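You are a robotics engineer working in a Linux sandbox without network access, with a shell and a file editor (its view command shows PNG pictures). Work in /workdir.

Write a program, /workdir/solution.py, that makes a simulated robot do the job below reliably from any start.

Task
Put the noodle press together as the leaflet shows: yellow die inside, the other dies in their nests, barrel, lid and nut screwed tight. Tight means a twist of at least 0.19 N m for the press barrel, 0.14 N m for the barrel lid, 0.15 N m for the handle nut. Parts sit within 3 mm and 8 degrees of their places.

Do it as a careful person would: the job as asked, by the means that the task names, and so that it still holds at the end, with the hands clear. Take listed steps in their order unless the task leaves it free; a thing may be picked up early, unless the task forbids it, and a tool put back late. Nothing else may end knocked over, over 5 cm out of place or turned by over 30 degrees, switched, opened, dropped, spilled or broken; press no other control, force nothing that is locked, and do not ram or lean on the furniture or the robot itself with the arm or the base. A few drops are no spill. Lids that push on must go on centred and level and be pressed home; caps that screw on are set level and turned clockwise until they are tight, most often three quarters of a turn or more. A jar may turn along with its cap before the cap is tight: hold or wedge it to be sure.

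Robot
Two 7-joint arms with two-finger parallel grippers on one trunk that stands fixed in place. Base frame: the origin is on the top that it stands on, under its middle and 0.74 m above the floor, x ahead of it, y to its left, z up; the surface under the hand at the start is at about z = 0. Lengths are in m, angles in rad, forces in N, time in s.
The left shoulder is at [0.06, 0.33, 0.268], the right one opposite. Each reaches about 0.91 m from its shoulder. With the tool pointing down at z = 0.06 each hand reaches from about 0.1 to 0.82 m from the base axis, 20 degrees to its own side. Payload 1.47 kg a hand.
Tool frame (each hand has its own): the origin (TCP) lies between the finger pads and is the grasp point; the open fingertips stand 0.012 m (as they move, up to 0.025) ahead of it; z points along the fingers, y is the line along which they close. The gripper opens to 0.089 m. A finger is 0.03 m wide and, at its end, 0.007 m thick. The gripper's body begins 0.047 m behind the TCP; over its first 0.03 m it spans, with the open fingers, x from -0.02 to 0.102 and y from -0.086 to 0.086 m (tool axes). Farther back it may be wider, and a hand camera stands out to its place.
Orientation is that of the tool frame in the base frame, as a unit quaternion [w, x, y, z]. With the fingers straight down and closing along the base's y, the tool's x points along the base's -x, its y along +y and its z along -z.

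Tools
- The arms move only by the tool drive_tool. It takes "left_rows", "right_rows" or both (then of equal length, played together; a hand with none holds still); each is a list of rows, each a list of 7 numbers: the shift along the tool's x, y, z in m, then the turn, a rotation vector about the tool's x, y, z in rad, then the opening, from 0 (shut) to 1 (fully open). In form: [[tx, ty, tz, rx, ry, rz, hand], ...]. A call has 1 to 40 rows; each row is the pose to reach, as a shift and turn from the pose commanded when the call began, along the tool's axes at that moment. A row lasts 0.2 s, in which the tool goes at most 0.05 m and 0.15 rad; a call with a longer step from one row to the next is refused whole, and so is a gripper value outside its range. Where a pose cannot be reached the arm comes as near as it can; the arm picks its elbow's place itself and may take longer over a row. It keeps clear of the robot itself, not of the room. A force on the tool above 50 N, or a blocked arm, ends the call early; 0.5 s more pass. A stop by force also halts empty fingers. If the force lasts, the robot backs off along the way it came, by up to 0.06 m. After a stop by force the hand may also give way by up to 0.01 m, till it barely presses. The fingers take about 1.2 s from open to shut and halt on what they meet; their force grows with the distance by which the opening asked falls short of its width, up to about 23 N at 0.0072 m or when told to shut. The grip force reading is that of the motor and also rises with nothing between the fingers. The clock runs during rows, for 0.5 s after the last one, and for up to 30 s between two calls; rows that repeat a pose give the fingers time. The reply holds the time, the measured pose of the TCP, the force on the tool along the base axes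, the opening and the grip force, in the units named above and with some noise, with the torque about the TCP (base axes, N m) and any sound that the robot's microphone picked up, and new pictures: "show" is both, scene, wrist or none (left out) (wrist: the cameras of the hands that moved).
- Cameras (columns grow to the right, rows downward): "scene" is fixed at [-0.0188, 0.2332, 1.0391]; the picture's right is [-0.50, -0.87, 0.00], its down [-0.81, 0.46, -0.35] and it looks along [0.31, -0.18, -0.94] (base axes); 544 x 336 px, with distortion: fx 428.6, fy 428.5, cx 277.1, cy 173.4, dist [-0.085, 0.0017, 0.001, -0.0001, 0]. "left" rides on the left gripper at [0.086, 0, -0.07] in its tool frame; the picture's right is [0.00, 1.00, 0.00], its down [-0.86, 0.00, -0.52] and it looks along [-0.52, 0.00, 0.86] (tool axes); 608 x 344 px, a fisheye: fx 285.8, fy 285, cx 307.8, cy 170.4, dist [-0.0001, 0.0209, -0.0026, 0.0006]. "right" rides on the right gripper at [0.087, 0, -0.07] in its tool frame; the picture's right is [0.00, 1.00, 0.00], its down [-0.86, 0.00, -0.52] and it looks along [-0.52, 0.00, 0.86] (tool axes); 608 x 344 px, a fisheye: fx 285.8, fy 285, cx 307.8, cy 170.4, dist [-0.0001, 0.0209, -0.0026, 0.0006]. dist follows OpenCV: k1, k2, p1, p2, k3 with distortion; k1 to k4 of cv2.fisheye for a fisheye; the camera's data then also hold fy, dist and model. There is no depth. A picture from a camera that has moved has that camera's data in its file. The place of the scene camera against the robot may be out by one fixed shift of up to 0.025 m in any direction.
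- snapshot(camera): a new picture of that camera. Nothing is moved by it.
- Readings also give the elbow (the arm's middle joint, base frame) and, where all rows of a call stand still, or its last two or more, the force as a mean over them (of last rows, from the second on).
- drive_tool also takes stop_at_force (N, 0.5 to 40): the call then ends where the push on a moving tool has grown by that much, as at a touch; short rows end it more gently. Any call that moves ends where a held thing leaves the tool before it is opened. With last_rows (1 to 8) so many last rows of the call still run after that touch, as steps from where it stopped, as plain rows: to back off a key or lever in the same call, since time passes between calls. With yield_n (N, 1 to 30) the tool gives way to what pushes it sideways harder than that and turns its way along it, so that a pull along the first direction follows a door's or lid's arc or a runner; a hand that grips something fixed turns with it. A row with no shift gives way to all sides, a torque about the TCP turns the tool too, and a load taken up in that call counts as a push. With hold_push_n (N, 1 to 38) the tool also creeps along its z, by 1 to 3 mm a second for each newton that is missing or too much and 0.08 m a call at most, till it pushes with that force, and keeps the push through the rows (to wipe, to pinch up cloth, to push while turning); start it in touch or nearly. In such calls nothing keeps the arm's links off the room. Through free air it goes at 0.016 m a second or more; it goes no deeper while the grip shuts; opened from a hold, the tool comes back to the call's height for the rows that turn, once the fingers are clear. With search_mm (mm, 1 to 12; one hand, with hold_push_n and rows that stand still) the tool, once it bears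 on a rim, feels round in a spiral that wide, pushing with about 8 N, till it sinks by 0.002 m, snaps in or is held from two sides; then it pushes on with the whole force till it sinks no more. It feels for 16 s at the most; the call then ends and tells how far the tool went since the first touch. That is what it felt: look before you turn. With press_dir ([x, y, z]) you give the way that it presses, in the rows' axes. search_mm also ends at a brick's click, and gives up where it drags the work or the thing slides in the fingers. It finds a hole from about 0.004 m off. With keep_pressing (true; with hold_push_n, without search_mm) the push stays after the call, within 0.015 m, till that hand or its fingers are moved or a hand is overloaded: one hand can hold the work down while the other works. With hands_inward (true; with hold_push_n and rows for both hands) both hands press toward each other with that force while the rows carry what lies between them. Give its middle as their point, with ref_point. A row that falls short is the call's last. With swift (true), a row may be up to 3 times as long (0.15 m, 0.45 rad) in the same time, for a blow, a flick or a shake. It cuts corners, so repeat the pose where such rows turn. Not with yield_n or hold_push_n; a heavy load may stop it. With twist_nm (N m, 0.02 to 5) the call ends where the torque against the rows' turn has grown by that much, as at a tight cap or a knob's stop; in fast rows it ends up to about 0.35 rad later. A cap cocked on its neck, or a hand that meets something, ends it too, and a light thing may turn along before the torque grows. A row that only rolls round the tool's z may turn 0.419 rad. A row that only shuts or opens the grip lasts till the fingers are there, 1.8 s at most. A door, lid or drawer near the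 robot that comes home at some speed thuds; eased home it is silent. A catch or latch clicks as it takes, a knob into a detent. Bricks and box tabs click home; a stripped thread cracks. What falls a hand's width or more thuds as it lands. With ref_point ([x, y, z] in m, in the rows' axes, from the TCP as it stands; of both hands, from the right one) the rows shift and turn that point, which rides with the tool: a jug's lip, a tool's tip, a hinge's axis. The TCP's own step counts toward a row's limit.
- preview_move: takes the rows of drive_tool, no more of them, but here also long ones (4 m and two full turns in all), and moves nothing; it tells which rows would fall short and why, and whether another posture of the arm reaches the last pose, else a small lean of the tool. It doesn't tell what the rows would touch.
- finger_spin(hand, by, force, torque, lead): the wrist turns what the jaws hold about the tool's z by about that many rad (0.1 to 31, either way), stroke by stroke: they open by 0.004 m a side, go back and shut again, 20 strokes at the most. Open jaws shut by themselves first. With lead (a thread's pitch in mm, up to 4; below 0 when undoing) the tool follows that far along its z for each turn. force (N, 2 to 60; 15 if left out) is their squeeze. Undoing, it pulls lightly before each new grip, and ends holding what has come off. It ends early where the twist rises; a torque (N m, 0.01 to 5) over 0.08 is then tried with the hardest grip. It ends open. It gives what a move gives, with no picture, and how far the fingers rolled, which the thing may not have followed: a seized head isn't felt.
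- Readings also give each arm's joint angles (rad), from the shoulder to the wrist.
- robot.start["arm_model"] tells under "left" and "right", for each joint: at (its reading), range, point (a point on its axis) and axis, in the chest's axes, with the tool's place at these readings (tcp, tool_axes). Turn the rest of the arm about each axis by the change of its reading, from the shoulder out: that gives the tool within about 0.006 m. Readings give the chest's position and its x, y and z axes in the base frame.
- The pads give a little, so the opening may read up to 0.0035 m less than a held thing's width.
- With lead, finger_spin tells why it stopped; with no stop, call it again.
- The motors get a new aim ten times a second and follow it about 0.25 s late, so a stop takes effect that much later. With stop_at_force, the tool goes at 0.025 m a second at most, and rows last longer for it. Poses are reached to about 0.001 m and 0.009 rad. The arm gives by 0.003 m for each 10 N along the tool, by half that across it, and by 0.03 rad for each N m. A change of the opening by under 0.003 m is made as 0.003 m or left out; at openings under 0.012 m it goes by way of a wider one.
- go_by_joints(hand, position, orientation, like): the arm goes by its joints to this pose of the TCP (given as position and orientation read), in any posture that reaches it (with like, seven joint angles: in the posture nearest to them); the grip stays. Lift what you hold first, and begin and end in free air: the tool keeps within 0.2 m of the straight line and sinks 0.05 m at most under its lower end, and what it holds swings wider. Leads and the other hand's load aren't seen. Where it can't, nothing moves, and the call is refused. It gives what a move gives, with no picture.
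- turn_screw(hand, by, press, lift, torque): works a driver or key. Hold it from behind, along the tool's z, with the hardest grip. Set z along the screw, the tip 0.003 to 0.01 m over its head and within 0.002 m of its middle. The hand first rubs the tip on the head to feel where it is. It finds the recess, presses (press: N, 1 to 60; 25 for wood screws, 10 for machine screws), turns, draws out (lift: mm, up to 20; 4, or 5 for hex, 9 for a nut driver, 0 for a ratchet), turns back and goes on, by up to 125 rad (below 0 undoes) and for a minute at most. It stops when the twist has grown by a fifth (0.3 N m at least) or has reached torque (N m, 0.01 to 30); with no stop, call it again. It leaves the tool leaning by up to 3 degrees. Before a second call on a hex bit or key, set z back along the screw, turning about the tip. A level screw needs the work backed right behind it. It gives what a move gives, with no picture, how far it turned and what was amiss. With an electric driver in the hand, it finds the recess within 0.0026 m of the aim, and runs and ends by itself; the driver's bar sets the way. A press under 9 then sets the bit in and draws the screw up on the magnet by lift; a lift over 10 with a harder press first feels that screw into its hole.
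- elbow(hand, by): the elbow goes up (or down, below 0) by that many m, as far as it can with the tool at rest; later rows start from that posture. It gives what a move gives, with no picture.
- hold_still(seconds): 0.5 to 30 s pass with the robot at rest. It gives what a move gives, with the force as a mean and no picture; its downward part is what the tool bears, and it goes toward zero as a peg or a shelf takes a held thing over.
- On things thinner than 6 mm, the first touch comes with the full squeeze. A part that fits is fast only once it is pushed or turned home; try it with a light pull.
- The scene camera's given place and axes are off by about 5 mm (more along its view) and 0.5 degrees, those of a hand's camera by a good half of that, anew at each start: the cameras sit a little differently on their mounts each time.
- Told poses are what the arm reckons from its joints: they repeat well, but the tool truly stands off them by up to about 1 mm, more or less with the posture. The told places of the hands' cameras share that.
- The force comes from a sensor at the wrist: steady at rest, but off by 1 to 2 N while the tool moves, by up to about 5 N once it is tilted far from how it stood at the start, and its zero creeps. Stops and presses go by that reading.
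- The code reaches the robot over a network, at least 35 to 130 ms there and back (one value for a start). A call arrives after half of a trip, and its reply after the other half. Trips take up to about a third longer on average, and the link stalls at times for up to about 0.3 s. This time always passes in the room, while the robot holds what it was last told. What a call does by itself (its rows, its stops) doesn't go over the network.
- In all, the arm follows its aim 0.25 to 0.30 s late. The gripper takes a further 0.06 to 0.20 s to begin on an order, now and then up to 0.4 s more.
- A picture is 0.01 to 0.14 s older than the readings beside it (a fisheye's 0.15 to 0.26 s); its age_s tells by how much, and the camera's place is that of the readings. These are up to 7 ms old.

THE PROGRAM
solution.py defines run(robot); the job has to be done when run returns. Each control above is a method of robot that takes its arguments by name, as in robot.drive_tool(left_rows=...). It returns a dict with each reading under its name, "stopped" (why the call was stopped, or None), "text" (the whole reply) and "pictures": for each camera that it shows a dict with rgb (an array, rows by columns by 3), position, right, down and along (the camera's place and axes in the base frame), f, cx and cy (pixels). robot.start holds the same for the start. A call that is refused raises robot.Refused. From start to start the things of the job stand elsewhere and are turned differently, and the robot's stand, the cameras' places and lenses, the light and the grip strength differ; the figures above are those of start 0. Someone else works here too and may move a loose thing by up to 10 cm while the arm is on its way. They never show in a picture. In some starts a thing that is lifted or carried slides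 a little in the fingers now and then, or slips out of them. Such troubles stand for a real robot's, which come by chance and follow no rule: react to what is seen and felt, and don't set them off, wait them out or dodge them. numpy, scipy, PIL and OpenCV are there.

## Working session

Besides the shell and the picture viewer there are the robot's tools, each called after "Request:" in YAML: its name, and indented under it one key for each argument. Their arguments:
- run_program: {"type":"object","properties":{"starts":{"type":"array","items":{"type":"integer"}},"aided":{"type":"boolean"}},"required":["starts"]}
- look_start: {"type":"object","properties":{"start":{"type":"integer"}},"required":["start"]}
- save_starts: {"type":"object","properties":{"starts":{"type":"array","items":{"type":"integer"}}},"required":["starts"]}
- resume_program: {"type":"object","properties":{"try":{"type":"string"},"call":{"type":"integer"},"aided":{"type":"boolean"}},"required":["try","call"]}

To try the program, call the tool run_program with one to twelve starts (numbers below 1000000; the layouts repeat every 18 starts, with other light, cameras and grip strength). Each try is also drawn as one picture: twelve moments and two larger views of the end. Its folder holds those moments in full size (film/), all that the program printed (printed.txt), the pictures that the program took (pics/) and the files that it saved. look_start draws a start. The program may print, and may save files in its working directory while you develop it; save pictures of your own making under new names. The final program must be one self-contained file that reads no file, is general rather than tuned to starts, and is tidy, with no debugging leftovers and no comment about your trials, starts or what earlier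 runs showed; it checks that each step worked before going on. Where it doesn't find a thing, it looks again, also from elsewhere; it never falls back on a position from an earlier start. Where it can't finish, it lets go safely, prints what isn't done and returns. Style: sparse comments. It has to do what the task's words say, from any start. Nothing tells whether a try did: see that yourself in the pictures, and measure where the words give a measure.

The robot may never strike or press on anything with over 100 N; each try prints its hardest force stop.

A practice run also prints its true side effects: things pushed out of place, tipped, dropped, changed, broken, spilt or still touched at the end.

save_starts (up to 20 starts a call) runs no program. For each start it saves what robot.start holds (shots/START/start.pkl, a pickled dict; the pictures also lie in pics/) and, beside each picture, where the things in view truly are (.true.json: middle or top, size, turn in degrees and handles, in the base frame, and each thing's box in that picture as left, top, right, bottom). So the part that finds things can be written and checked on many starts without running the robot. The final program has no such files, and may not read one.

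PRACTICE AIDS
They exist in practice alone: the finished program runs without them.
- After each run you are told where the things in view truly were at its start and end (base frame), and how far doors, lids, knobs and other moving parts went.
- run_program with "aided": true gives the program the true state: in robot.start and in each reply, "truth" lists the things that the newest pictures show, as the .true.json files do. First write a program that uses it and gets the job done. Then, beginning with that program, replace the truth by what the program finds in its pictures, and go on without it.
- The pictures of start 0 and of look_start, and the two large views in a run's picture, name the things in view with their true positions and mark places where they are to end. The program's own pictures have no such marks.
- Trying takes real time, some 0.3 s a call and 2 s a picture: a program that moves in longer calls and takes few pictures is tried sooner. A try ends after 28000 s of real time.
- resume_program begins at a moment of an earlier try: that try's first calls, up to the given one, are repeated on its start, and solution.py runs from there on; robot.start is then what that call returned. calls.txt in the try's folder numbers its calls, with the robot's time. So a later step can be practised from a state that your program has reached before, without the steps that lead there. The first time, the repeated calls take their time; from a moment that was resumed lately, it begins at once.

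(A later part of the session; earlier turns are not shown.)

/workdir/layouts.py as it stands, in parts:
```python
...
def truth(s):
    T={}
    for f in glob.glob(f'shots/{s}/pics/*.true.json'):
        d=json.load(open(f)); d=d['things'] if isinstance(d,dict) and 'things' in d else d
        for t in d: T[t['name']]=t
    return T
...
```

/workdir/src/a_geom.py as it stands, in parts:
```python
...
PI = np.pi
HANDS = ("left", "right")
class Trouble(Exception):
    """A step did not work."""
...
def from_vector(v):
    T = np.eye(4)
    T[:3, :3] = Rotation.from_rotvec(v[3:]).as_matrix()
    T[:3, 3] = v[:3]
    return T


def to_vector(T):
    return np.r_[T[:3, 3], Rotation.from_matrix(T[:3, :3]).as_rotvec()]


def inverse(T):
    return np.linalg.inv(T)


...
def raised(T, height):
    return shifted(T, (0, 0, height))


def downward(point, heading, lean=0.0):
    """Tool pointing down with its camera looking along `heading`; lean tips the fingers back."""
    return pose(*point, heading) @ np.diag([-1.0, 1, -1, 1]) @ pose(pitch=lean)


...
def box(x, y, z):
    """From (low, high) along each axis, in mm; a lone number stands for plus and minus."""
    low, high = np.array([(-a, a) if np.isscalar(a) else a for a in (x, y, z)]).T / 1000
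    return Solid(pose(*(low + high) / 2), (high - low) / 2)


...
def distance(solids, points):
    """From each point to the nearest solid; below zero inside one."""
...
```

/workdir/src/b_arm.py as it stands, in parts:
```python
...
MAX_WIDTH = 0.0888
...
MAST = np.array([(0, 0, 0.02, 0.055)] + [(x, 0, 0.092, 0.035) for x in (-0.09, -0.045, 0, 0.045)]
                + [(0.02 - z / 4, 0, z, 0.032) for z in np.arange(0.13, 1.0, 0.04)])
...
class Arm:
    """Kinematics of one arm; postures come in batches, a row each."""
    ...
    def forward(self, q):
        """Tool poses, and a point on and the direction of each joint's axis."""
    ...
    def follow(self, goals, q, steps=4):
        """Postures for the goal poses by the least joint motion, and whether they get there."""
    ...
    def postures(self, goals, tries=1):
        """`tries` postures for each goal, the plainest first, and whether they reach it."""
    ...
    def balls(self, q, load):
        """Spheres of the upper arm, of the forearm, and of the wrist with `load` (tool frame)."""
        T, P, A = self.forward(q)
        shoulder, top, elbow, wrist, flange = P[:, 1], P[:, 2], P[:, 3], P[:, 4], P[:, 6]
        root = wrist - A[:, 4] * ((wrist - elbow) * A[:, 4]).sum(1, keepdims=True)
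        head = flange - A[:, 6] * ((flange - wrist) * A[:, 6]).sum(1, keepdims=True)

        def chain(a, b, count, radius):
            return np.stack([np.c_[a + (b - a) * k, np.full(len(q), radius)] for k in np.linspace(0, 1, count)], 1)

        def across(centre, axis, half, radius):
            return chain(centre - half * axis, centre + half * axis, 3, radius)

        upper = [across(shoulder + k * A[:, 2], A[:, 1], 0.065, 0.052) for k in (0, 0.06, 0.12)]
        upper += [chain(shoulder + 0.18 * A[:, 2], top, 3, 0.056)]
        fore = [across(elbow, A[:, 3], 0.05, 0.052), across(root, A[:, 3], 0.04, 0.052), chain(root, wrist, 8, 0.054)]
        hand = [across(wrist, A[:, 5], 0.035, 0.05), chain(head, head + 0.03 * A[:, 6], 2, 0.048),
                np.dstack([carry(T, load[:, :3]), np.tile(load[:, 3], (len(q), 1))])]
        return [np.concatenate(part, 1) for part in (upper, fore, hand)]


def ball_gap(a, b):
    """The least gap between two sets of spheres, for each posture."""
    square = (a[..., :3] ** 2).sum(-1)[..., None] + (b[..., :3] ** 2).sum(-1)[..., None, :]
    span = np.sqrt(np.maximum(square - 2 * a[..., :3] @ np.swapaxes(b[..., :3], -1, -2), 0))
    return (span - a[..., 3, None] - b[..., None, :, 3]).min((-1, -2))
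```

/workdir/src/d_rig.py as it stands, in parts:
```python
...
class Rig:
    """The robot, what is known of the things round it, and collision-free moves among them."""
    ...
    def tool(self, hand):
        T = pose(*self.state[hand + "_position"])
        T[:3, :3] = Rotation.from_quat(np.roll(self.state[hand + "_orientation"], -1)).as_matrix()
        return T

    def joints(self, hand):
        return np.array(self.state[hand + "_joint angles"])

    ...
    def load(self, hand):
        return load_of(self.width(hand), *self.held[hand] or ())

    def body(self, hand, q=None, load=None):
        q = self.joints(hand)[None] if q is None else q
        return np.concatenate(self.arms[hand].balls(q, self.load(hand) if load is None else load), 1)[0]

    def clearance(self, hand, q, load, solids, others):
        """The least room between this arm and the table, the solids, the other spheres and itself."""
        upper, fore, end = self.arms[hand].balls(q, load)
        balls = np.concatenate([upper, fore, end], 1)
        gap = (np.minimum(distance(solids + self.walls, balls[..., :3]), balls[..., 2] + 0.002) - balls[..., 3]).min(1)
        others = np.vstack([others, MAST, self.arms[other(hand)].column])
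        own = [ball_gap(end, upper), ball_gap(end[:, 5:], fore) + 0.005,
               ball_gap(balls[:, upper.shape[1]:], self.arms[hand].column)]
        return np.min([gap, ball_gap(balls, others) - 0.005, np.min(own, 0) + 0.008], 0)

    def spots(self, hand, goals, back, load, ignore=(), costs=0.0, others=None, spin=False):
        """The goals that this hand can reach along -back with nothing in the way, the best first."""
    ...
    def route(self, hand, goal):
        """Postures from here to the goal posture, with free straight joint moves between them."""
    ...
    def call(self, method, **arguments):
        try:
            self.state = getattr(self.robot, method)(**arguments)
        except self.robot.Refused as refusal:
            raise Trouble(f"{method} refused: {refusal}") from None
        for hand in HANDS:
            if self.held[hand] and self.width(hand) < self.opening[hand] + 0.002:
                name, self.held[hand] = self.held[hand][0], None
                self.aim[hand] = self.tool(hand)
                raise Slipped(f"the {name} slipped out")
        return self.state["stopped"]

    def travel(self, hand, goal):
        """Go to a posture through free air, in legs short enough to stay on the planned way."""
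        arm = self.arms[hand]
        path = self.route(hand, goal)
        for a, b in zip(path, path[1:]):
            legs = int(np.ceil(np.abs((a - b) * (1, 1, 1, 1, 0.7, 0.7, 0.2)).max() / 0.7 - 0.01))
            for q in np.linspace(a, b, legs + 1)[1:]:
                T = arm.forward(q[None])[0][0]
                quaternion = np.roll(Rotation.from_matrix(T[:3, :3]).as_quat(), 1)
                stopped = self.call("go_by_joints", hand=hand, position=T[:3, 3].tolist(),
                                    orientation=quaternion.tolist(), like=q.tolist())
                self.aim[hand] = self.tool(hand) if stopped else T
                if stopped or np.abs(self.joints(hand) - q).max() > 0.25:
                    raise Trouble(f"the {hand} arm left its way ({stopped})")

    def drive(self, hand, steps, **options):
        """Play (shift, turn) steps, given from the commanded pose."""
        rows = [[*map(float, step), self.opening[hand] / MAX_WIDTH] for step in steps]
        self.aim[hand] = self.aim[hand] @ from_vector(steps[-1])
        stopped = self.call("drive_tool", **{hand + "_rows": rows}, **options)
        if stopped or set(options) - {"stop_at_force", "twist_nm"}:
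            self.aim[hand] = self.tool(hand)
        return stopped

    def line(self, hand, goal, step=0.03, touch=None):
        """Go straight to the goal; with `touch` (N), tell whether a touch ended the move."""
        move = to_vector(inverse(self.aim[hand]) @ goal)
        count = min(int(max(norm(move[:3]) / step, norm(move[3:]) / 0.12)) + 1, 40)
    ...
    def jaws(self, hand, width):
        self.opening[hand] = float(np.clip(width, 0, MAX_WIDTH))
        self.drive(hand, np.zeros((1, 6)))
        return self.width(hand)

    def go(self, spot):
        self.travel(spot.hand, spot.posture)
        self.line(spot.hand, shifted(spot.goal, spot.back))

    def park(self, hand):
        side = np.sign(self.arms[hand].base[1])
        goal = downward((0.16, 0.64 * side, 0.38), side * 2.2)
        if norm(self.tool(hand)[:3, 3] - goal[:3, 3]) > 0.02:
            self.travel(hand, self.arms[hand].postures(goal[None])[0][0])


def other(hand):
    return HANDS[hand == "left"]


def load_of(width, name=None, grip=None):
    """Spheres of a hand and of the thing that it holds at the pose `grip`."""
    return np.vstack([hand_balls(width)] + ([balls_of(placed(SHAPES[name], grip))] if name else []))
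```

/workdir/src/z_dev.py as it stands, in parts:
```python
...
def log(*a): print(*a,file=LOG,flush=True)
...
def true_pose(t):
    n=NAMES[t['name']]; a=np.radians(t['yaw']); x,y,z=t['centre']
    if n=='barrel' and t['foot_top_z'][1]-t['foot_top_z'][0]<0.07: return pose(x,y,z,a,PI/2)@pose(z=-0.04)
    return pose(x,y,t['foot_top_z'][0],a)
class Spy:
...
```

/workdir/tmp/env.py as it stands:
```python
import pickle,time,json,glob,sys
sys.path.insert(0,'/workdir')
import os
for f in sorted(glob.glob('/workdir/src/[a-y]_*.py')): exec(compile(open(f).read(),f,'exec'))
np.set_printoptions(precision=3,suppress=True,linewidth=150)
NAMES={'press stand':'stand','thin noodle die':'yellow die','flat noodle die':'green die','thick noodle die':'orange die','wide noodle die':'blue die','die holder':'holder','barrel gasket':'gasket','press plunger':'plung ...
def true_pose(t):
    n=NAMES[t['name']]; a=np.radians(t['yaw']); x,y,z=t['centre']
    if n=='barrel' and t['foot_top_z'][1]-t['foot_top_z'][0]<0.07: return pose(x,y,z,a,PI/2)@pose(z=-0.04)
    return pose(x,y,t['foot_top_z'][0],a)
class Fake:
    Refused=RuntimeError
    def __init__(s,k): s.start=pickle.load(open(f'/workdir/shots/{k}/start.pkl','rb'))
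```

```bash
cd /workdir && cat > tmp/t3.py <<'E'
exec(open('tmp/env.py').read())
r=Rig(Fake(3)); h='left'; a=r.arms[h]; load=load_of(0.0)
q0=r.joints(h); print(q0)
q=a.postures(downward((0.16,0.64,0.38),2.2)[None])[0][0]; print(q)
for q in (q0,q):
  Q=np.tile(q,(12,1)); Q[:,6]=np.linspace(-3,3,12)
  up,fo,en=a.balls(Q,load); print(np.array([ball_gap(en,up),ball_gap(en[:,5:],fo),ball_gap(np.concatenate([fo,en],1),a.column)]))
E
python tmp/t3.py
```

```text
[ 1.157 -0.623 -0.663  2.187 -0.368  1.477 -2.517]
[-1.258 -0.496 -0.     2.071 -0.     1.567 -2.2  ]
[[0.168 0.178 0.212 0.205 0.209 0.217 0.216 0.216 0.209 0.205 0.208 0.175]
 [0.005 0.005 0.005 0.005 0.005 0.005 0.005 0.005 0.005 0.005 0.005 0.005]
 [0.239 0.239 0.239 0.239 0.239 0.239 0.239 0.239 0.239 0.239 0.239 0.239]]
[[0.215 0.238 0.258 0.256 0.264 0.263 0.263 0.264 0.256 0.258 0.238 0.215]
 [0.005 0.005 0.005 0.005 0.005 0.005 0.005 0.005 0.005 0.005 0.005 0.005]
 [0.242 0.242 0.242 0.242 0.242 0.242 0.242 0.242 0.242 0.242 0.242 0.242]]
```

```bash
cd /workdir && sed -i 's/ball_gap(end\[:, 5:\], fore) + 0.005,/ball_gap(end[:, 5:], fore[:, :-2]) + 0.005,/' src/d_rig.py && sed -i 's/ball_gap(en\[:,5:\],fo)/ball_gap(en[:,5:],fo[:,:-2])/' tmp/t3.py && python tmp/t3.py | sed -n '4p;7p'; cat src/a_geom.py src/b_arm.py src/d_rig.py src/z_dev.py gather.py > solution.py
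```

```text
 [0.091 0.091 0.091 0.091 0.092 0.092 0.092 0.091 0.091 0.091 0.091 0.091]
 [0.088 0.088 0.088 0.088 0.088 0.088 0.088 0.088 0.088 0.088 0.088 0.088]
```

Request:
run_program:
  starts: [3]
  aided: true

```text
start 3: the program crashed; ended at 22 s after 13 calls; force stops 0; side effects: none; picture: runs/018_start3/film.png
truly, at the start (base frame, m): press stand middle [0.352, 0.105, 0.04], turned -162.0 degrees; thin noodle die middle [0.328, 0.278, 0.005], turned -120.0 degrees; flat noodle die middle [0.162, 0.052, 0.005], turned -161.0 degrees; thick noodle die middle [0.178, 0.294, 0.005], turned 81.0 degrees; wide noodle die middle [0.482, 0.31, 0.005], turned -83.0 degrees; die holder middle [0.445, 0.458, 0.015], turned -175.0 degrees; barrel gasket middle [0.269, 0.398, 0.017], turned -63.0 degrees; press plunger middle [0.158, -0.295, 0.066], turned -62.0 degrees; buffer ring middle [0.389, -0.364, 0.006], turned 45.0 degrees; press handle middle [0.53, -0.384, 0.008], turned -153.0 degrees; press barrel middle [0.259, -0.186, 0.028], turned 68.0 degrees; barrel lid middle [0.156, -0.202, 0.009], turned -68.0 degrees; handle nut middle [0.381, -0.249, 0.009], turned 154.0 degrees; leaflet middle [0.596, 0.019, 0.133], turned -91.0 degrees; wooden rest middle [0.269, 0.398, 0.007], turned -63.0 degrees
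truly, at the end (base frame, m): press stand middle [0.352, 0.105, 0.04], turned -162.0 degrees; thin noodle die middle [0.328, 0.278, 0.005], turned -120.0 degrees; flat noodle die middle [0.162, 0.052, 0.005], turned -161.0 degrees; thick noodle die middle [0.178, 0.294, 0.005], turned 81.0 degrees; wide noodle die middle [0.482, 0.31, 0.005], turned -83.0 degrees; die holder middle [0.445, 0.458, 0.015], turned -175.0 degrees; barrel gasket middle [0.269, 0.398, 0.017], turned -63.0 degrees; press plunger middle [0.158, -0.295, 0.066], turned -62.0 degrees; buffer ring middle [0.389, -0.364, 0.006], turned 45.0 degrees; press handle middle [0.53, -0.384, 0.008], turned -153.0 degrees; press barrel middle [0.259, -0.186, 0.028], turned 68.0 degrees; barrel lid middle [0.156, -0.202, 0.009], turned -68.0 degrees; handle nut middle [0.381, -0.249, 0.009], turned 154.0 degrees; leaflet middle [0.596, 0.019, 0.133], turned -91.0 degrees; wooden rest middle [0.269, 0.398, 0.007], turned -63.0 degrees
Traceback (most recent call last):
  File "solution.py", line 529, in run
    r.park(h)
    ~~~~~~^^^
  File "solution.py", line 470, in park
    self.travel(hand, self.arms[hand].postures(goal[None])[0][0])
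    ~~~~~~~~~~~^^^^^^^^^^^^^^^^^^^^^^^^^^^^^^^^^^^^^^^^^^^^^^^^^^
  File "solution.py", line 425, in travel
    path = self.route(hand, goal)
  File "solution.py", line 408, in route
    raise Trouble(f"no free way for the {hand} arm")
<run_path>.Trouble: no free way for the left arm
```

```bash
cd /workdir; R=$(ls -d runs/* | tail -1); grep -v '^#' $R/log.txt; grep -c . $R/log.txt; grep -o 'dq=[0-9.]*' $R/log.txt | sort | uniq -c | tail -5; grep REFUSED $R/log.txt
```

```text
TROUBLE no free way for the left arm
TROUBLE no free way for the left arm
TROUBLE no free way for the left arm
TROUBLE no free way for the left arm
TROUBLE no free way for the left arm
18
      1 dq=0.022
      1 dq=0.048
      1 dq=0.056
      1 dq=0.060
      1 dq=0.068
```

```bash
cd /workdir && cat >> tmp/env.py <<'E'
class Kin:
    """kinematic stand-in for the robot"""
    Refused=RuntimeError
    def __init__(s,k):
        s.start=pickle.load(open(f'/workdir/shots/{k}/start.pkl','rb')); s.s=dict(s.start); s.s['pictures']={}; s.n=0
        s.arms={h:Arm(s.start['arm_model'][h],np.array([0,0,0.268])) for h in HANDS}
    def put(s,h,q):
        T=s.arms[h].forward(np.array([q]))[0][0]; s.s=dict(s.s); s.n+=1
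        s.s[h+'_joint angles']=list(q); s.s[h+'_position']=T[:3,3].tolist(); s.s[h+'_orientation']=np.roll(Rotation.from_matrix(T[:3,:3]).as_quat(),1).tolist(); return s.s
    def go_by_joints(s,hand,position,orientation,like): return s.put(hand,like)
    def drive_tool(s,left_rows=None,right_rows=None,**kw):
        h='left' if left_rows else 'right'; a=s.arms[h]; q=np.array([s.s[h+'_joint angles']]); T=a.forward(q)[0][0]
        for r in left_rows or right_rows: q,_=a.follow((T@from_vector(np.array(r[:6])))[None],q)
        s.s[h+'_grip_width']=r[6]*MAX_WIDTH; return s.put(h,q[0])
E
cat > tmp/t3.py <<'E'
exec(open('tmp/env.py').read())
r=Rig(Kin(3))
r.walls=[box((230,900),1000,(0,275)),box((-100,230),1000,(0,135)),box((660,900),1000,(0,1000))]
for h in HANDS:
    r.jaws(h,0); r.line(h,raised(r.aim[h],max(0.35-r.aim[h][2,3],0)))
r.park('right'); h='left'; a=r.arms[h]
q=a.postures(downward((0.16,0.64,0.38),2.2)[None])[0][0]
Q=np.linspace(r.joints(h),q,15); print(r.clearance(h,Q,r.load(h),[],r.body('right')))
print(r.route(h,q))
E
python tmp/t3.py
```

```text
[-0.071 -0.071 -0.072 -0.073 -0.074 -0.075 -0.075 -0.076 -0.077 -0.078 -0.078 -0.079 -0.08  -0.081 -0.081]Traceback (most recent call last):
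  File "/workdir/tmp/t3.py", line 9, in <module>
    print(r.route(h,q))
          ~~~~~~~^^^^^
  File "/workdir/src/d_rig.py", line 129, in route
    raise Trouble(f"no free way for the {hand} arm")
Trouble: no free way for the left arm
```

```bash
cd /workdir && cat >> tmp/t3.py <<'E'
E
sed -i '$d' tmp/t3.py; cat >> tmp/t3.py <<'E'
up,fo,en=a.balls(Q[[0,-1]],r.load(h)); B=np.concatenate([up,fo,en],1)
print((distance(r.walls,B[...,:3])-B[...,3]).min(1),ball_gap(B,r.body('right')),ball_gap(B,MAST),ball_gap(B,r.arms['right'].column)); print(r.joints('right'),r.tool('right'))
print([ball_gap(en,up),ball_gap(en[:,5:],fo[:,:-2]),ball_gap(B[:,up.shape[1]:],a.column)])
E
python tmp/t3.py
```

```text
[-0.071 -0.071 -0.072 -0.073 -0.074 -0.075 -0.075 -0.076 -0.077 -0.078 -0.078 -0.079 -0.08  -0.081 -0.081]
[-0.071 -0.081] [0.437 0.283] [0.153 0.146] [0.457 0.505]
[-1.258 -0.495 -0.     2.07  -0.     1.566 -2.2  ] [[ 0.589  0.808 -0.     0.16 ]
 [ 0.808 -0.589 -0.    -0.64 ]
 [-0.     0.    -1.     0.38 ]
 [ 0.     0.     0.     1.   ]]
[array([0.191, 0.255]), array([0.089, 0.088]), array([0.239, 0.242])]
```

```bash
cd /workdir && python - <<'E'
s=open('src/b_arm.py').read()
s=s.replace("across(shoulder + k * A[:, 2], A[:, 1], 0.065, 0.052) for k in (0, 0.06, 0.12)]","across(shoulder + k * (top - shoulder), A[:, 1], 0.065, 0.052) for k in (0, 0.2, 0.4)]")
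s=s.replace("chain(shoulder + 0.18 * A[:, 2], top, 3, 0.056)","chain(shoulder + 0.6 * (top - shoulder), top, 3, 0.056)")
s=s.replace("chain(head, head + 0.03 * A[:, 6], 2, 0.048)","chain(head, head + 0.03 * T[:, :3, 2], 2, 0.048)")
open('src/b_arm.py','w').write(s)
E
python tmp/t3.py | head -1; cat src/a_geom.py src/b_arm.py src/d_rig.py src/z_dev.py gather.py > solution.py
```

```text
[0.05  0.056 0.061 0.066 0.07  0.073 0.076 0.079 0.08  0.081 0.081 0.074 0.067 0.061 0.056]
```

Request:
run_program:
  starts: [3]
  aided: true

```text
start 3: the program ran to its end; ended at 245 s after 155 calls; force stops 0; side effects: none; picture: runs/019_start3/film.png
truly, at the start (base frame, m): press stand middle [0.352, 0.105, 0.04], turned -162.0 degrees; thin noodle die middle [0.328, 0.278, 0.005], turned -120.0 degrees; flat noodle die middle [0.162, 0.052, 0.005], turned -161.0 degrees; thick noodle die middle [0.178, 0.294, 0.005], turned 81.0 degrees; wide noodle die middle [0.482, 0.31, 0.005], turned -83.0 degrees; die holder middle [0.445, 0.458, 0.015], turned -175.0 degrees; barrel gasket middle [0.269, 0.398, 0.017], turned -63.0 degrees; press plunger middle [0.158, -0.295, 0.066], turned -62.0 degrees; buffer ring middle [0.389, -0.364, 0.006], turned 45.0 degrees; press handle middle [0.53, -0.384, 0.008], turned -153.0 degrees; press barrel middle [0.259, -0.186, 0.028], turned 68.0 degrees; barrel lid middle [0.156, -0.202, 0.009], turned -68.0 degrees; handle nut middle [0.381, -0.249, 0.009], turned 154.0 degrees; leaflet middle [0.596, 0.019, 0.133], turned -91.0 degrees; wooden rest middle [0.269, 0.398, 0.007], turned -63.0 degrees
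truly, at the end (base frame, m): press stand middle [0.352, 0.105, 0.04], turned -162.0 degrees; thin noodle die middle [0.328, 0.278, 0.005], turned -120.0 degrees; flat noodle die middle [0.162, 0.052, 0.005], turned -161.0 degrees; thick noodle die middle [0.178, 0.294, 0.005], turned 81.0 degrees; wide noodle die middle [0.482, 0.31, 0.005], turned -83.0 degrees; die holder middle [0.445, 0.458, 0.015], turned -175.0 degrees; press plunger middle [0.158, -0.295, 0.066], turned -62.0 degrees; buffer ring middle [0.389, -0.364, 0.006], turned 45.0 degrees; press handle middle [0.53, -0.384, 0.008], turned -153.0 degrees; press barrel middle [0.259, -0.186, 0.028], turned 68.0 degrees; barrel lid middle [0.156, -0.202, 0.009], turned -68.0 degrees; handle nut middle [0.381, -0.249, 0.009], turned 154.0 degrees
```

```bash
cd /workdir; R=$(ls -d runs/* | tail -1); grep -v '^#' $R/log.txt; grep -c . $R/log.txt; grep -o 'dq=[0-9.]*' $R/log.txt | sort | uniq -c | tail -5; grep REFUSED $R/log.txt
```

```text
known 15
blue die left 0.43 [ 0.0481  0.055  -0.0002  2.3954  0.      0.6911  2.0113] 0.1
holder left 0.09 [-0.3203 -0.0143 -0.0001  2.4486 -0.      0.7072  2.0358] 0.1
gasket left 1.27 [-1.9831 -0.9038  1.1985  2.6894 -2.1953 -1.1248 -1.0436] 0.1
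TROUBLE plunger go_by_joints refused: it found no way there; nothing moved
barrel left 0.05 [ 1.2045  0.4167 -0.0021  1.863   0.0011  0.8617 -0.7528] 0.1
TROUBLE lid go_by_joints refused: it found no way there; nothing moved
nut left 0.64 [ 1.0651  0.7979 -0.0008  1.2527  0.0007  1.0909 -0.1138] 0.1
yellow die right 0.39 [ 1.1554  0.8105 -0.0001  1.2381  0.0001  1.0931 -0.0228] 0.2
green die right 0.47 [ 1.3095 -0.026  -0.0001  2.493   0.0001  0.6746 -1.4396] 0.1
TROUBLE orange die go_by_joints refused: it found no way there; nothing moved
buffer ring right 0.87 [-0.1032 -0.2418 -0.0001  2.7104  0.0001  0.673  -2.4596] 0.1
handle right 0.68 [-0.1138  0.1949 -0.001   2.2031  0.0003  0.7437 -0.5862] 0.1
159
      1 dq=0.073
      1 dq=0.085
      1 dq=0.119
      1 dq=0.184
      1 dq=0.199
#102 go_by_joints REFUSED it found no way there; nothing moved
#109 go_by_joints REFUSED it found no way there; nothing moved
#134 go_by_joints REFUSED it found no way there; nothing moved
```

```bash
cd /workdir && R=$(ls -d runs/* | tail -1); grep -n -B3 -A2 REFUSED $R/log.txt | cut -c1-150; grep 'dq=0.[12]' $R/log.txt | cut -c1-150
```

```text
103-#99 go_by l t=179.5 p=[0.6175, 0.1567, 0.4072] F=[-0.3, -0.4, 0.0] w=0.0276 g=0.0 dq=0.011   
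104-#100 go_by l t=180.9 p=[0.625, 0.0232, 0.4163] F=[-0.1, -0.6, -0.1] w=0.0276 g=0.1 dq=0.032   
105-#101 go_by l t=183.1 p=[0.4915, -0.1629, 0.2976] F=[0.1, -0.5, -0.1] w=0.0276 g=0.0 dq=0.015   
106:#102 go_by_joints REFUSED it found no way there; nothing moved
107-TROUBLE plunger go_by_joints refused: it found no way there; nothing moved
108-#103 drive l t=185.5 p=[0.4907, -0.1641, 0.2966] F=[0.1, -0.2, -0.2] w=0.0708 g=0.1   
--
112-#107 drive l t=190.7 p=[0.2593, -0.186, 0.1038] F=[-0.2, -0.2, -0.3] w=0.0708 g=0.1 {'show': 'wrist'}  
113-barrel left 0.05 [ 1.2045  0.4167 -0.0021  1.863   0.0011  0.8617 -0.7528] 0.1
114-#108 drive l t=191.7 p=[0.2594, -0.186, 0.1037] F=[-0.3, -0.3, -0.3] w=0.0748 g=0.1   
115:#109 go_by_joints REFUSED it found no way there; nothing moved
116-TROUBLE lid go_by_joints refused: it found no way there; nothing moved
117-#110 drive l t=193.1 p=[0.2593, -0.186, 0.1037] F=[-0.2, -0.3, -0.2] w=0.042 g=0.0   
--
141-green die right 0.47 [ 1.3095 -0.026  -0.0001  2.493   0.0001  0.6746 -1.4396] 0.1
142-#132 drive r t=223.7 p=[0.1623, 0.052, 0.0972] F=[-0.2, -0.3, -0.5] w=0.0668 g=0.0   
143-#133 go_by r t=225.9 p=[0.1764, 0.1862, 0.1116] F=[0.1, -0.4, 0.1] w=0.0668 g=0.2 dq=0.003   
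144:#134 go_by_joints REFUSED it found no way there; nothing moved
145-TROUBLE orange die go_by_joints refused: it found no way there; nothing moved
146-#135 drive r t=227.5 p=[0.1765, 0.1863, 0.112] F=[0.1, -0.1, -0.1] w=0.0436 g=0.1   
#77 go_by r t=141.0 p=[0.3521, 0.0849, 0.2395] F=[-0.1, -0.5, -0.5] w=0.0 g=22.3 dq=0.119   
#84 go_by l t=159.9 p=[0.482, 0.31, 0.0959] F=[-0.1, -0.1, 0.1] w=0.0676 g=0.0 dq=0.199   
#136 go_by r t=229.8 p=[0.4117, -0.0775, 0.1486] F=[0.2, 0.0, -0.2] w=0.0436 g=0.0 dq=0.184   
```

```bash
cd /workdir && python - <<'E'
s=open('src/d_rig.py').read()
a=s.index('    def travel('); b=s.index('    def drive(')
s=s[:a]+'''    def travel(self, hand, goal):
        """Go to a posture through free air, in legs short enough to stay on the planned way."""
        path = self.route(hand, goal)
        for a, b in zip(path, path[1:]):
            legs = int(np.ceil(np.abs((a - b) * (1, 1, 1, 1, 0.7, 0.7, 0.2)).max() / 0.7 - 0.01))
            for q in np.linspace(a, b, legs + 1)[1:]:
                stopped = self.leg(hand, q)
                if stopped or np.abs(self.joints(hand) - q).max() > 0.4:
                    raise Trouble(f"the {hand} arm left its way ({stopped})")

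    def leg(self, hand, q):
        way = self.arms[hand].forward(np.linspace(self.joints(hand), q, 41)[1:])[0]
        quaternion = np.roll(Rotation.from_matrix(way[-1, :3, :3]).as_quat(), 1)
        try:
            stopped = self.call("go_by_joints", hand=hand, position=way[-1, :3, 3].tolist(),
                                orientation=quaternion.tolist(), like=q.tolist())
        except self.robot.Refused:
            # Joint moves keep wider of the robot than rows do.
            for part in (way[:20], way[20:]):
                stopped = self.drive(hand, [to_vector(T) for T in inverse(self.aim[hand]) @ part])
                if stopped:
                    break
            return stopped
        self.aim[hand] = self.tool(hand) if stopped else way[-1]
        return stopped

'''+s[b:]
s=s.replace('''        try:
            self.state = getattr(self.robot, method)(**arguments)
        except self.robot.Refused as refusal:
            raise Trouble(f"{method} refused: {refusal}") from None
''','''        self.state = getattr(self.robot, method)(**arguments)
''')
open('src/d_rig.py','w').write(s)
E
cat src/a_geom.py src/b_arm.py src/d_rig.py src/z_dev.py gather.py > solution.py
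```

```text
(no output)
```

Request:
run_program:
  starts: [21,18,2,10]
  aided: true

```text
start 21: the program ran to its end; ended at 280 s after 167 calls; force stops 0; side effects: none; picture: runs/020_start21/film.png
truly, at the start (base frame, m): press stand middle [0.352, 0.105, 0.04], turned -162.0 degrees; thin noodle die middle [0.328, 0.278, 0.005], turned -120.0 degrees; flat noodle die middle [0.162, 0.052, 0.005], turned -161.0 degrees; thick noodle die middle [0.178, 0.294, 0.005], turned 81.0 degrees; wide noodle die middle [0.482, 0.31, 0.005], turned -83.0 degrees; die holder middle [0.445, 0.458, 0.015], turned -175.0 degrees; barrel gasket middle [0.269, 0.398, 0.017], turned -63.0 degrees; press plunger middle [0.158, -0.295, 0.066], turned -62.0 degrees; buffer ring middle [0.389, -0.364, 0.006], turned 45.0 degrees; press handle middle [0.53, -0.384, 0.008], turned -153.0 degrees; press barrel middle [0.259, -0.186, 0.028], turned 68.0 degrees; barrel lid middle [0.156, -0.202, 0.009], turned -68.0 degrees; handle nut middle [0.381, -0.249, 0.009], turned 154.0 degrees; leaflet middle [0.596, 0.019, 0.133], turned -91.0 degrees; wooden rest middle [0.269, 0.398, 0.007], turned -63.0 degrees
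truly, at the end (base frame, m): press stand middle [0.352, 0.105, 0.04], turned -162.0 degrees; thin noodle die middle [0.328, 0.278, 0.005], turned -120.0 degrees; flat noodle die middle [0.162, 0.052, 0.005], turned -161.0 degrees; wide noodle die middle [0.482, 0.31, 0.005], turned -83.0 degrees; die holder middle [0.445, 0.458, 0.015], turned -175.0 degrees; barrel gasket middle [0.269, 0.398, 0.017], turned -63.0 degrees; press plunger middle [0.158, -0.295, 0.066], turned -62.0 degrees; buffer ring middle [0.389, -0.364, 0.006], turned 45.0 degrees; press handle middle [0.53, -0.384, 0.008], turned -153.0 degrees; press barrel middle [0.288, -0.113, 0.028], turned -10.0 degrees; barrel lid middle [0.156, -0.202, 0.009], turned -68.0 degrees; handle nut middle [0.381, -0.249, 0.009], turned 154.0 degrees

start 18: the program crashed; ended at 262 s after 146 calls; force stops 0; side effects: none; picture: runs/020_start18/film.png
truly, at the start (base frame, m): press stand middle [0.276, 0.064, 0.04], turned -133.0 degrees; thin noodle die middle [0.057, 0.157, 0.005], turned 178.0 degrees; flat noodle die middle [0.369, 0.261, 0.005], turned 116.0 degrees; thick noodle die middle [0.282, 0.278, 0.005], turned -124.0 degrees; wide noodle die middle [0.234, 0.434, 0.005], turned 2.0 degrees; die holder middle [0.479, 0.348, 0.015], turned -105.0 degrees; barrel gasket middle [0.332, 0.397, 0.017], turned -83.0 degrees; press plunger middle [0.219, -0.152, 0.066], turned 110.0 degrees; buffer ring middle [0.067, 0.068, 0.006], turned -14.0 degrees; press handle middle [0.353, -0.167, 0.008], turned 106.0 degrees; press barrel middle [0.229, -0.331, 0.028], turned 21.0 degrees; barrel lid middle [0.225, -0.446, 0.009], turned 164.0 degrees; handle nut middle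 [0.116, -0.126, 0.009], turned 63.0 degrees; leaflet middle [0.538, 0.001, 0.133], turned -93.0 degrees; wooden rest middle [0.332, 0.397, 0.007], turned -83.0 degrees
truly, at the end (base frame, m): press stand middle [0.276, 0.064, 0.04], turned -133.0 degrees; thin noodle die middle [0.057, 0.157, 0.005], turned 178.0 degrees; flat noodle die middle [0.369, 0.261, 0.005], turned 116.0 degrees; thick noodle die middle [0.282, 0.278, 0.005], turned -124.0 degrees; wide noodle die middle [0.234, 0.434, 0.005], turned 2.0 degrees; die holder middle [0.479, 0.348, 0.015], turned -105.0 degrees; barrel gasket middle [0.332, 0.397, 0.017], turned -83.0 degrees; press plunger middle [0.219, -0.152, 0.066], turned 110.0 degrees; buffer ring middle [0.067, 0.068, 0.006], turned -14.0 degrees; press handle middle [0.353, -0.167, 0.008], turned 106.0 degrees; press barrel middle [0.229, -0.331, 0.028], turned 21.0 degrees; barrel lid middle [0.225, -0.446, 0.009], turned 164.0 degrees; handle nut middle [0.116, -0.126, 0.009], turned 63.0 degrees; wooden rest middle [0.332, 0.397, 0.007], turned -83.0 degrees
Traceback (most recent call last):
  File "solution.py", line 568, in run
    for h in HANDS: r.park(h)
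                    ~~~~~~^^^
  File "solution.py", line 478, in park
    self.travel(hand, self.arms[hand].postures(goal[None])[0][0])
    ~~~~~~~~~~~^^^^^^^^^^^^^^^^^^^^^^^^^^^^^^^^^^^^^^^^^^^^^^^^^^
  File "solution.py", line 421, in travel
    path = self.route(hand, goal)
  File "solution.py", line 408, in route
    raise Trouble(f"no free way for the {hand} arm")
<run_path>.Trouble: no free way for the right arm

start 2: the program ran to its end; ended at 256 s after 161 calls; force stops 0; side effects: none; picture: runs/020_start2/film.png
truly, at the start (base frame, m): press stand middle [0.247, -0.212, 0.04], turned 93.0 degrees; thin noodle die middle [0.287, 0.189, 0.005], turned -58.0 degrees; flat noodle die middle [0.44, -0.173, 0.005], turned -7.0 degrees; thick noodle die middle [0.232, 0.312, 0.005], turned 70.0 degrees; wide noodle die middle [0.408, -0.068, 0.005], turned 95.0 degrees; die holder middle [0.39, 0.054, 0.015], turned 114.0 degrees; barrel gasket middle [0.488, 0.109, 0.017], turned -86.0 degrees; press plunger middle [0.124, -0.434, 0.066], turned -27.0 degrees; buffer ring middle [0.476, -0.484, 0.006], turned -125.0 degrees; press handle middle [0.368, -0.424, 0.008], turned 31.0 degrees; press barrel middle [0.445, -0.26, 0.028], turned 96.0 degrees; barrel lid middle [0.235, 0.0, 0.009], turned -83.0 degrees; handle nut middle [0.487, -0.409, 0.009], turned -74.0 degrees; wooden rest middle [0.488, 0.109, 0.007], turned -86.0 degrees; leaflet middle [0.649, -0.096, 0.133], turned -92.0 degrees
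truly, at the end (base frame, m): press stand middle [0.247, -0.212, 0.04], turned 93.0 degrees; thin noodle die middle [0.287, 0.189, 0.005], turned -58.0 degrees; flat noodle die middle [0.44, -0.173, 0.005], turned -7.0 degrees; thick noodle die middle [0.232, 0.312, 0.005], turned 70.0 degrees; wide noodle die middle [0.408, -0.068, 0.005], turned 95.0 degrees; die holder middle [0.39, 0.054, 0.015], turned 114.0 degrees; barrel gasket middle [0.488, 0.109, 0.017], turned -86.0 degrees; press plunger middle [0.124, -0.434, 0.066], turned -27.0 degrees; buffer ring middle [0.476, -0.484, 0.006], turned -125.0 degrees; press handle middle [0.368, -0.424, 0.008], turned 31.0 degrees; press barrel middle [0.445, -0.26, 0.028], turned 96.0 degrees; barrel lid middle [0.235, 0.0, 0.009], turned -83.0 degrees; handle nut middle [0.487, -0.409, 0.009], turned -74.0 degrees

start 10: the program ran to its end; ended at 279 s after 170 calls; force stops 0; side effects: none; picture: runs/020_start10/film.png
truly, at the start (base frame, m): press stand middle [0.394, 0.181, 0.04], turned -59.0 degrees; thin noodle die middle [0.499, 0.411, 0.005], turned -86.0 degrees; flat noodle die middle [0.194, 0.224, 0.005], turned -35.0 degrees; thick noodle die middle [0.395, 0.404, 0.005], turned -75.0 degrees; wide noodle die middle [0.285, 0.369, 0.005], turned -57.0 degrees; die holder middle [0.119, 0.465, 0.015], turned 128.0 degrees; barrel gasket middle [0.255, 0.574, 0.017], turned -124.0 degrees; press plunger middle [0.319, -0.165, 0.066], turned 80.0 degrees; buffer ring middle [0.199, 0.155, 0.006], turned 7.0 degrees; press handle middle [0.278, -0.323, 0.008], turned -158.0 degrees; press barrel middle [0.205, 0.06, 0.028], turned 100.0 degrees; barrel lid middle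 [0.327, -0.05, 0.009], turned -69.0 degrees; handle nut middle [0.245, -0.24, 0.009], turned -49.0 degrees; leaflet middle [0.643, 0.109, 0.133], turned -91.0 degrees
truly, at the end (base frame, m): press stand middle [0.394, 0.181, 0.04], turned -59.0 degrees; thin noodle die middle [0.499, 0.411, 0.005], turned -86.0 degrees; flat noodle die middle [0.194, 0.224, 0.005], turned -35.0 degrees; thick noodle die middle [0.395, 0.404, 0.005], turned -75.0 degrees; wide noodle die middle [0.285, 0.369, 0.005], turned -57.0 degrees; barrel gasket middle [0.255, 0.574, 0.017], turned -124.0 degrees; press plunger middle [0.319, -0.165, 0.066], turned 80.0 degrees; buffer ring middle [0.199, 0.155, 0.006], turned 7.0 degrees; press handle middle [0.278, -0.323, 0.008], turned -158.0 degrees; press barrel middle [0.163, 0.117, 0.028], turned 28.0 degrees; barrel lid middle [0.327, -0.05, 0.009], turned -69.0 degrees; handle nut middle [0.245, -0.24, 0.009], turned -49.0 degrees; wooden rest middle [0.255, 0.574, 0.007], turned -124.0 degrees
```

```bash
cd /workdir; for R in $(ls -d runs/* | tail -4); do echo $R; grep -v '^#' $R/log.txt | grep -v '\] [0-9.]*$' | cut -c1-330; grep -o 'dq=[0-9.]*' $R/log.txt | sort | tail -3 | tr '\n' ' '; grep -A2 REFUSED $R/log.txt | cut -c1-200; done
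```

```text
runs/020_start10
known 15
TROUBLE green die the right hand fell short (None)
dq=0.079 dq=0.237 dq=0.270 #142 go_by_joints REFUSED it found no way there; nothing moved
#143 drive r t=251.8 p=[0.3543, 0.1375, 0.1445] F=[0.4, 0.5, -0.5] w=0.0673 g=0.0   
#144 drive r t=256.2 p=[0.2059, 0.2199, 0.1001] F=[0.5, 0.6, -0.3] w=0.0673 g=0.0   
runs/020_start18
known 15
TROUBLE barrel the left arm left its way (None)
TROUBLE green die no free way for the right arm
TROUBLE orange die no free way for the right arm
TROUBLE buffer ring no free way for the right arm
TROUBLE lid no free way for the right arm
dq=0.285 dq=0.311 dq=0.365 #109 go_by_joints REFUSED it found no way there; nothing moved
#110 drive l t=198.1 p=[0.304, -0.2582, 0.1029] F=[0.1, 0.4, -0.2] w=0.0709 g=0.0   
#111 drive l t=204.2 p=[0.2296, -0.3311, 0.1038] F=[0.3, 0.1, 0.4] w=0.0709 g=0.0   
runs/020_start2
known 15
TROUBLE orange die the right arm left its way (None)
dq=0.102 dq=0.148 dq=0.257 #106 go_by_joints REFUSED it found no way there; nothing moved
#107 drive r t=196.2 p=[0.2653, 0.2564, 0.098] F=[-0.1, 0.2, -0.1] w=0.0668 g=0.1   
#108 drive r t=202.0 p=[0.2319, 0.3118, 0.0957] F=[0.1, -0.1, 0.0] w=0.0668 g=0.0   
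runs/020_start21
known 15
TROUBLE plunger the left hand fell short (None)
TROUBLE lid the left arm left its way (None)
TROUBLE orange die the right arm left its way (None)
dq=0.141 dq=0.147 dq=0.217 #104 go_by_joints REFUSED it found no way there; nothing moved
#105 drive l t=194.2 p=[0.3488, -0.2452, 0.2368] F=[0.1, 0.0, -0.1] w=0.028 g=0.0   
#106 drive l t=197.9 p=[0.2107, -0.2848, 0.2012] F=[0.3, 0.0, 0.2] w=0.028 g=0.0   
--
#115 go_by_joints REFUSED it found no way there; nothing moved
#116 drive l t=214.1 p=[0.2077, -0.1956, 0.0984] F=[0.2, 0.0, -0.4] w=0.0748 g=0.1   
#117 drive l t=216.5 p=[0.1868, -0.1985, 0.0969] F=[-0.3, 0.1, 0.3] w=0.0748 g=0.0   
--
#143 go_by_joints REFUSED it found no way there; nothing moved
#144 drive r t=258.8 p=[0.1785, 0.1895, 0.1108] F=[-0.1, 0.0, -0.2] w=0.0676 g=0.0   
#145 drive r t=259.8 p=[0.1783, 0.1894, 0.1109] F=[0.1, -0.1, -0.2] w=0.0676 g=0.0   
```

```bash
cd /workdir && cat > gather2.py <<'E'
def gaps(r,h):
    a=r.arms[h]; up,fo,en=a.balls(r.joints(h)[None],r.load(h)); o=r.arms[other(h)]
    ou,of,oe=o.balls(r.joints(other(h))[None],r.load(other(h)))
    P=dict(fore=fo,wrist=en[:,:5],body=en[:,-13:-3],back=en[:,-3:-2],cam=en[:,-2:],fing=en[:,5:-13])
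    Q=dict(ocol=o.column,oup=ou[0],mast=MAST,col=a.column,up=up[0])
    return {f'{k}-{j}':round(float(ball_gap(p,q)[0]),3) for k,p in P.items() for j,q in Q.items() if ball_gap(p,q)[0]<0.07 and (k,j)!=('fore','up')}
def run(robot):
    spy=Spy(robot); r=Rig(spy)
    r.walls=[box((520,900),1000,(0,275)),box((-100,520),1000,(0,40)),box((760,900),1000,(0,1000))]
    for h in HANDS:
        r.jaws(h,0.067); r.line(h,raised(r.aim[h],max(0.35-r.aim[h][2,3],0)))
    r.things={n:true_pose(t) for n,t in spy.truth.items()}
    r.park('right'); h='left'
    tests=[((0.24,-0.10,0.09),(0.12,-0.26,0.09),hd,l) for hd,l in[(-2,0),(-0.5,0),(1,0),(-2.2,-0.5)]]
    tests+=[((0.28,-0.2,0.09),(0.12,-0.33,0.09),-1.3,0),((0.24,-0.1,0.22),(0.12,-0.26,0.22),1,0)]
    tests+=[((0.22,0.05,z),(0.03,0.03,z),hd,l) for z,hd,l in[(0.08,PI,0),(0.08,PI/2,0),(0.08,PI,-0.5),(0.2,0.5,0)]]
    tests+=[((0.32,0.33,0.09),(0.11,0.33,0.09),hd,l) for hd,l in[(PI,0),(PI/2,0),(PI,-0.5),(0.3,0.5)]]
    for a,b,hd,l in tests:
        try:
            sp=r.spots(h,[downward(a,hd,l)],(0,0,0),r.load(h),others=r.body('right'))
            if not sp: log('NO SPOT',a,hd); continue
            r.go(sp[0]); q0=r.joints(h)
            mv=to_vector(inverse(r.aim[h])@downward(b,hd,l))
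            log('PV',robot.preview_move(left_rows=[[*(mv*k/10).tolist(),0.75] for k in range(1,11)])['text'][:260])
            try: r.line(h,downward(b,hd,l),step=0.015)
            except Trouble: pass
            log('AT',hd,l,r.tool(h)[:3,3],r.joints(h),round(np.degrees(np.arccos(-r.tool(h)[2,2]))),gaps(r,h))
            try: r.line(h,downward(a,hd,l))
            except Trouble: pass
        except Trouble as e: log('TROUBLE',e)
E
cat src/a_geom.py src/b_arm.py src/d_rig.py src/z_dev.py gather2.py > solution.py
```

```text
(no output)
```

Request:
run_program:
  starts: [13]
  aided: true

```text
start 13: the program ran to its end; ended at 169 s after 97 calls; force stops 0; side effects: none; picture: runs/021_start13/film.png
truly, at the start (base frame, m): press stand middle [0.41, 0.03, 0.04], turned -71.0 degrees; thin noodle die middle [0.243, 0.147, 0.005], turned 163.0 degrees; flat noodle die middle [0.322, 0.266, 0.005], turned 147.0 degrees; thick noodle die middle [0.236, 0.349, 0.005], turned 43.0 degrees; wide noodle die middle [0.426, 0.21, 0.005], turned 107.0 degrees; die holder middle [0.257, 0.552, 0.015], turned 130.0 degrees; barrel gasket middle [0.448, 0.438, 0.017], turned -113.0 degrees; press plunger middle [0.559, -0.301, 0.066], turned 123.0 degrees; buffer ring middle [0.245, -0.046, 0.006], turned 55.0 degrees; press handle middle [0.437, -0.397, 0.008], turned -97.0 degrees; press barrel middle [0.464, -0.149, 0.028], turned 14.0 degrees; barrel lid middle [0.221, -0.142, 0.009], turned -41.0 degrees; handle nut middle [0.244, -0.234, 0.009], turned -81.0 degrees; leaflet middle [0.658, 0.039, 0.133], turned -91.0 degrees; wooden rest middle [0.448, 0.438, 0.007], turned -113.0 degrees
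truly, at the end (base frame, m): press stand middle [0.41, 0.03, 0.04], turned -71.0 degrees; thin noodle die middle [0.243, 0.147, 0.005], turned 163.0 degrees; flat noodle die middle [0.322, 0.266, 0.005], turned 147.0 degrees; thick noodle die middle [0.236, 0.349, 0.005], turned 43.0 degrees; wide noodle die middle [0.426, 0.21, 0.005], turned 107.0 degrees; die holder middle [0.257, 0.552, 0.015], turned 130.0 degrees; barrel gasket middle [0.448, 0.438, 0.017], turned -113.0 degrees; press plunger middle [0.559, -0.301, 0.066], turned 123.0 degrees; buffer ring middle [0.245, -0.046, 0.006], turned 55.0 degrees; press handle middle [0.437, -0.397, 0.008], turned -97.0 degrees; press barrel middle [0.464, -0.149, 0.028], turned 14.0 degrees; barrel lid middle [0.221, -0.142, 0.009], turned -41.0 degrees; handle nut middle [0.244, -0.234, 0.009], turned -81.0 degrees; wooden rest middle [0.448, 0.438, 0.007], turned -113.0 degrees; leaflet middle [0.658, 0.039, 0.133], turned -91.0 degrees
```

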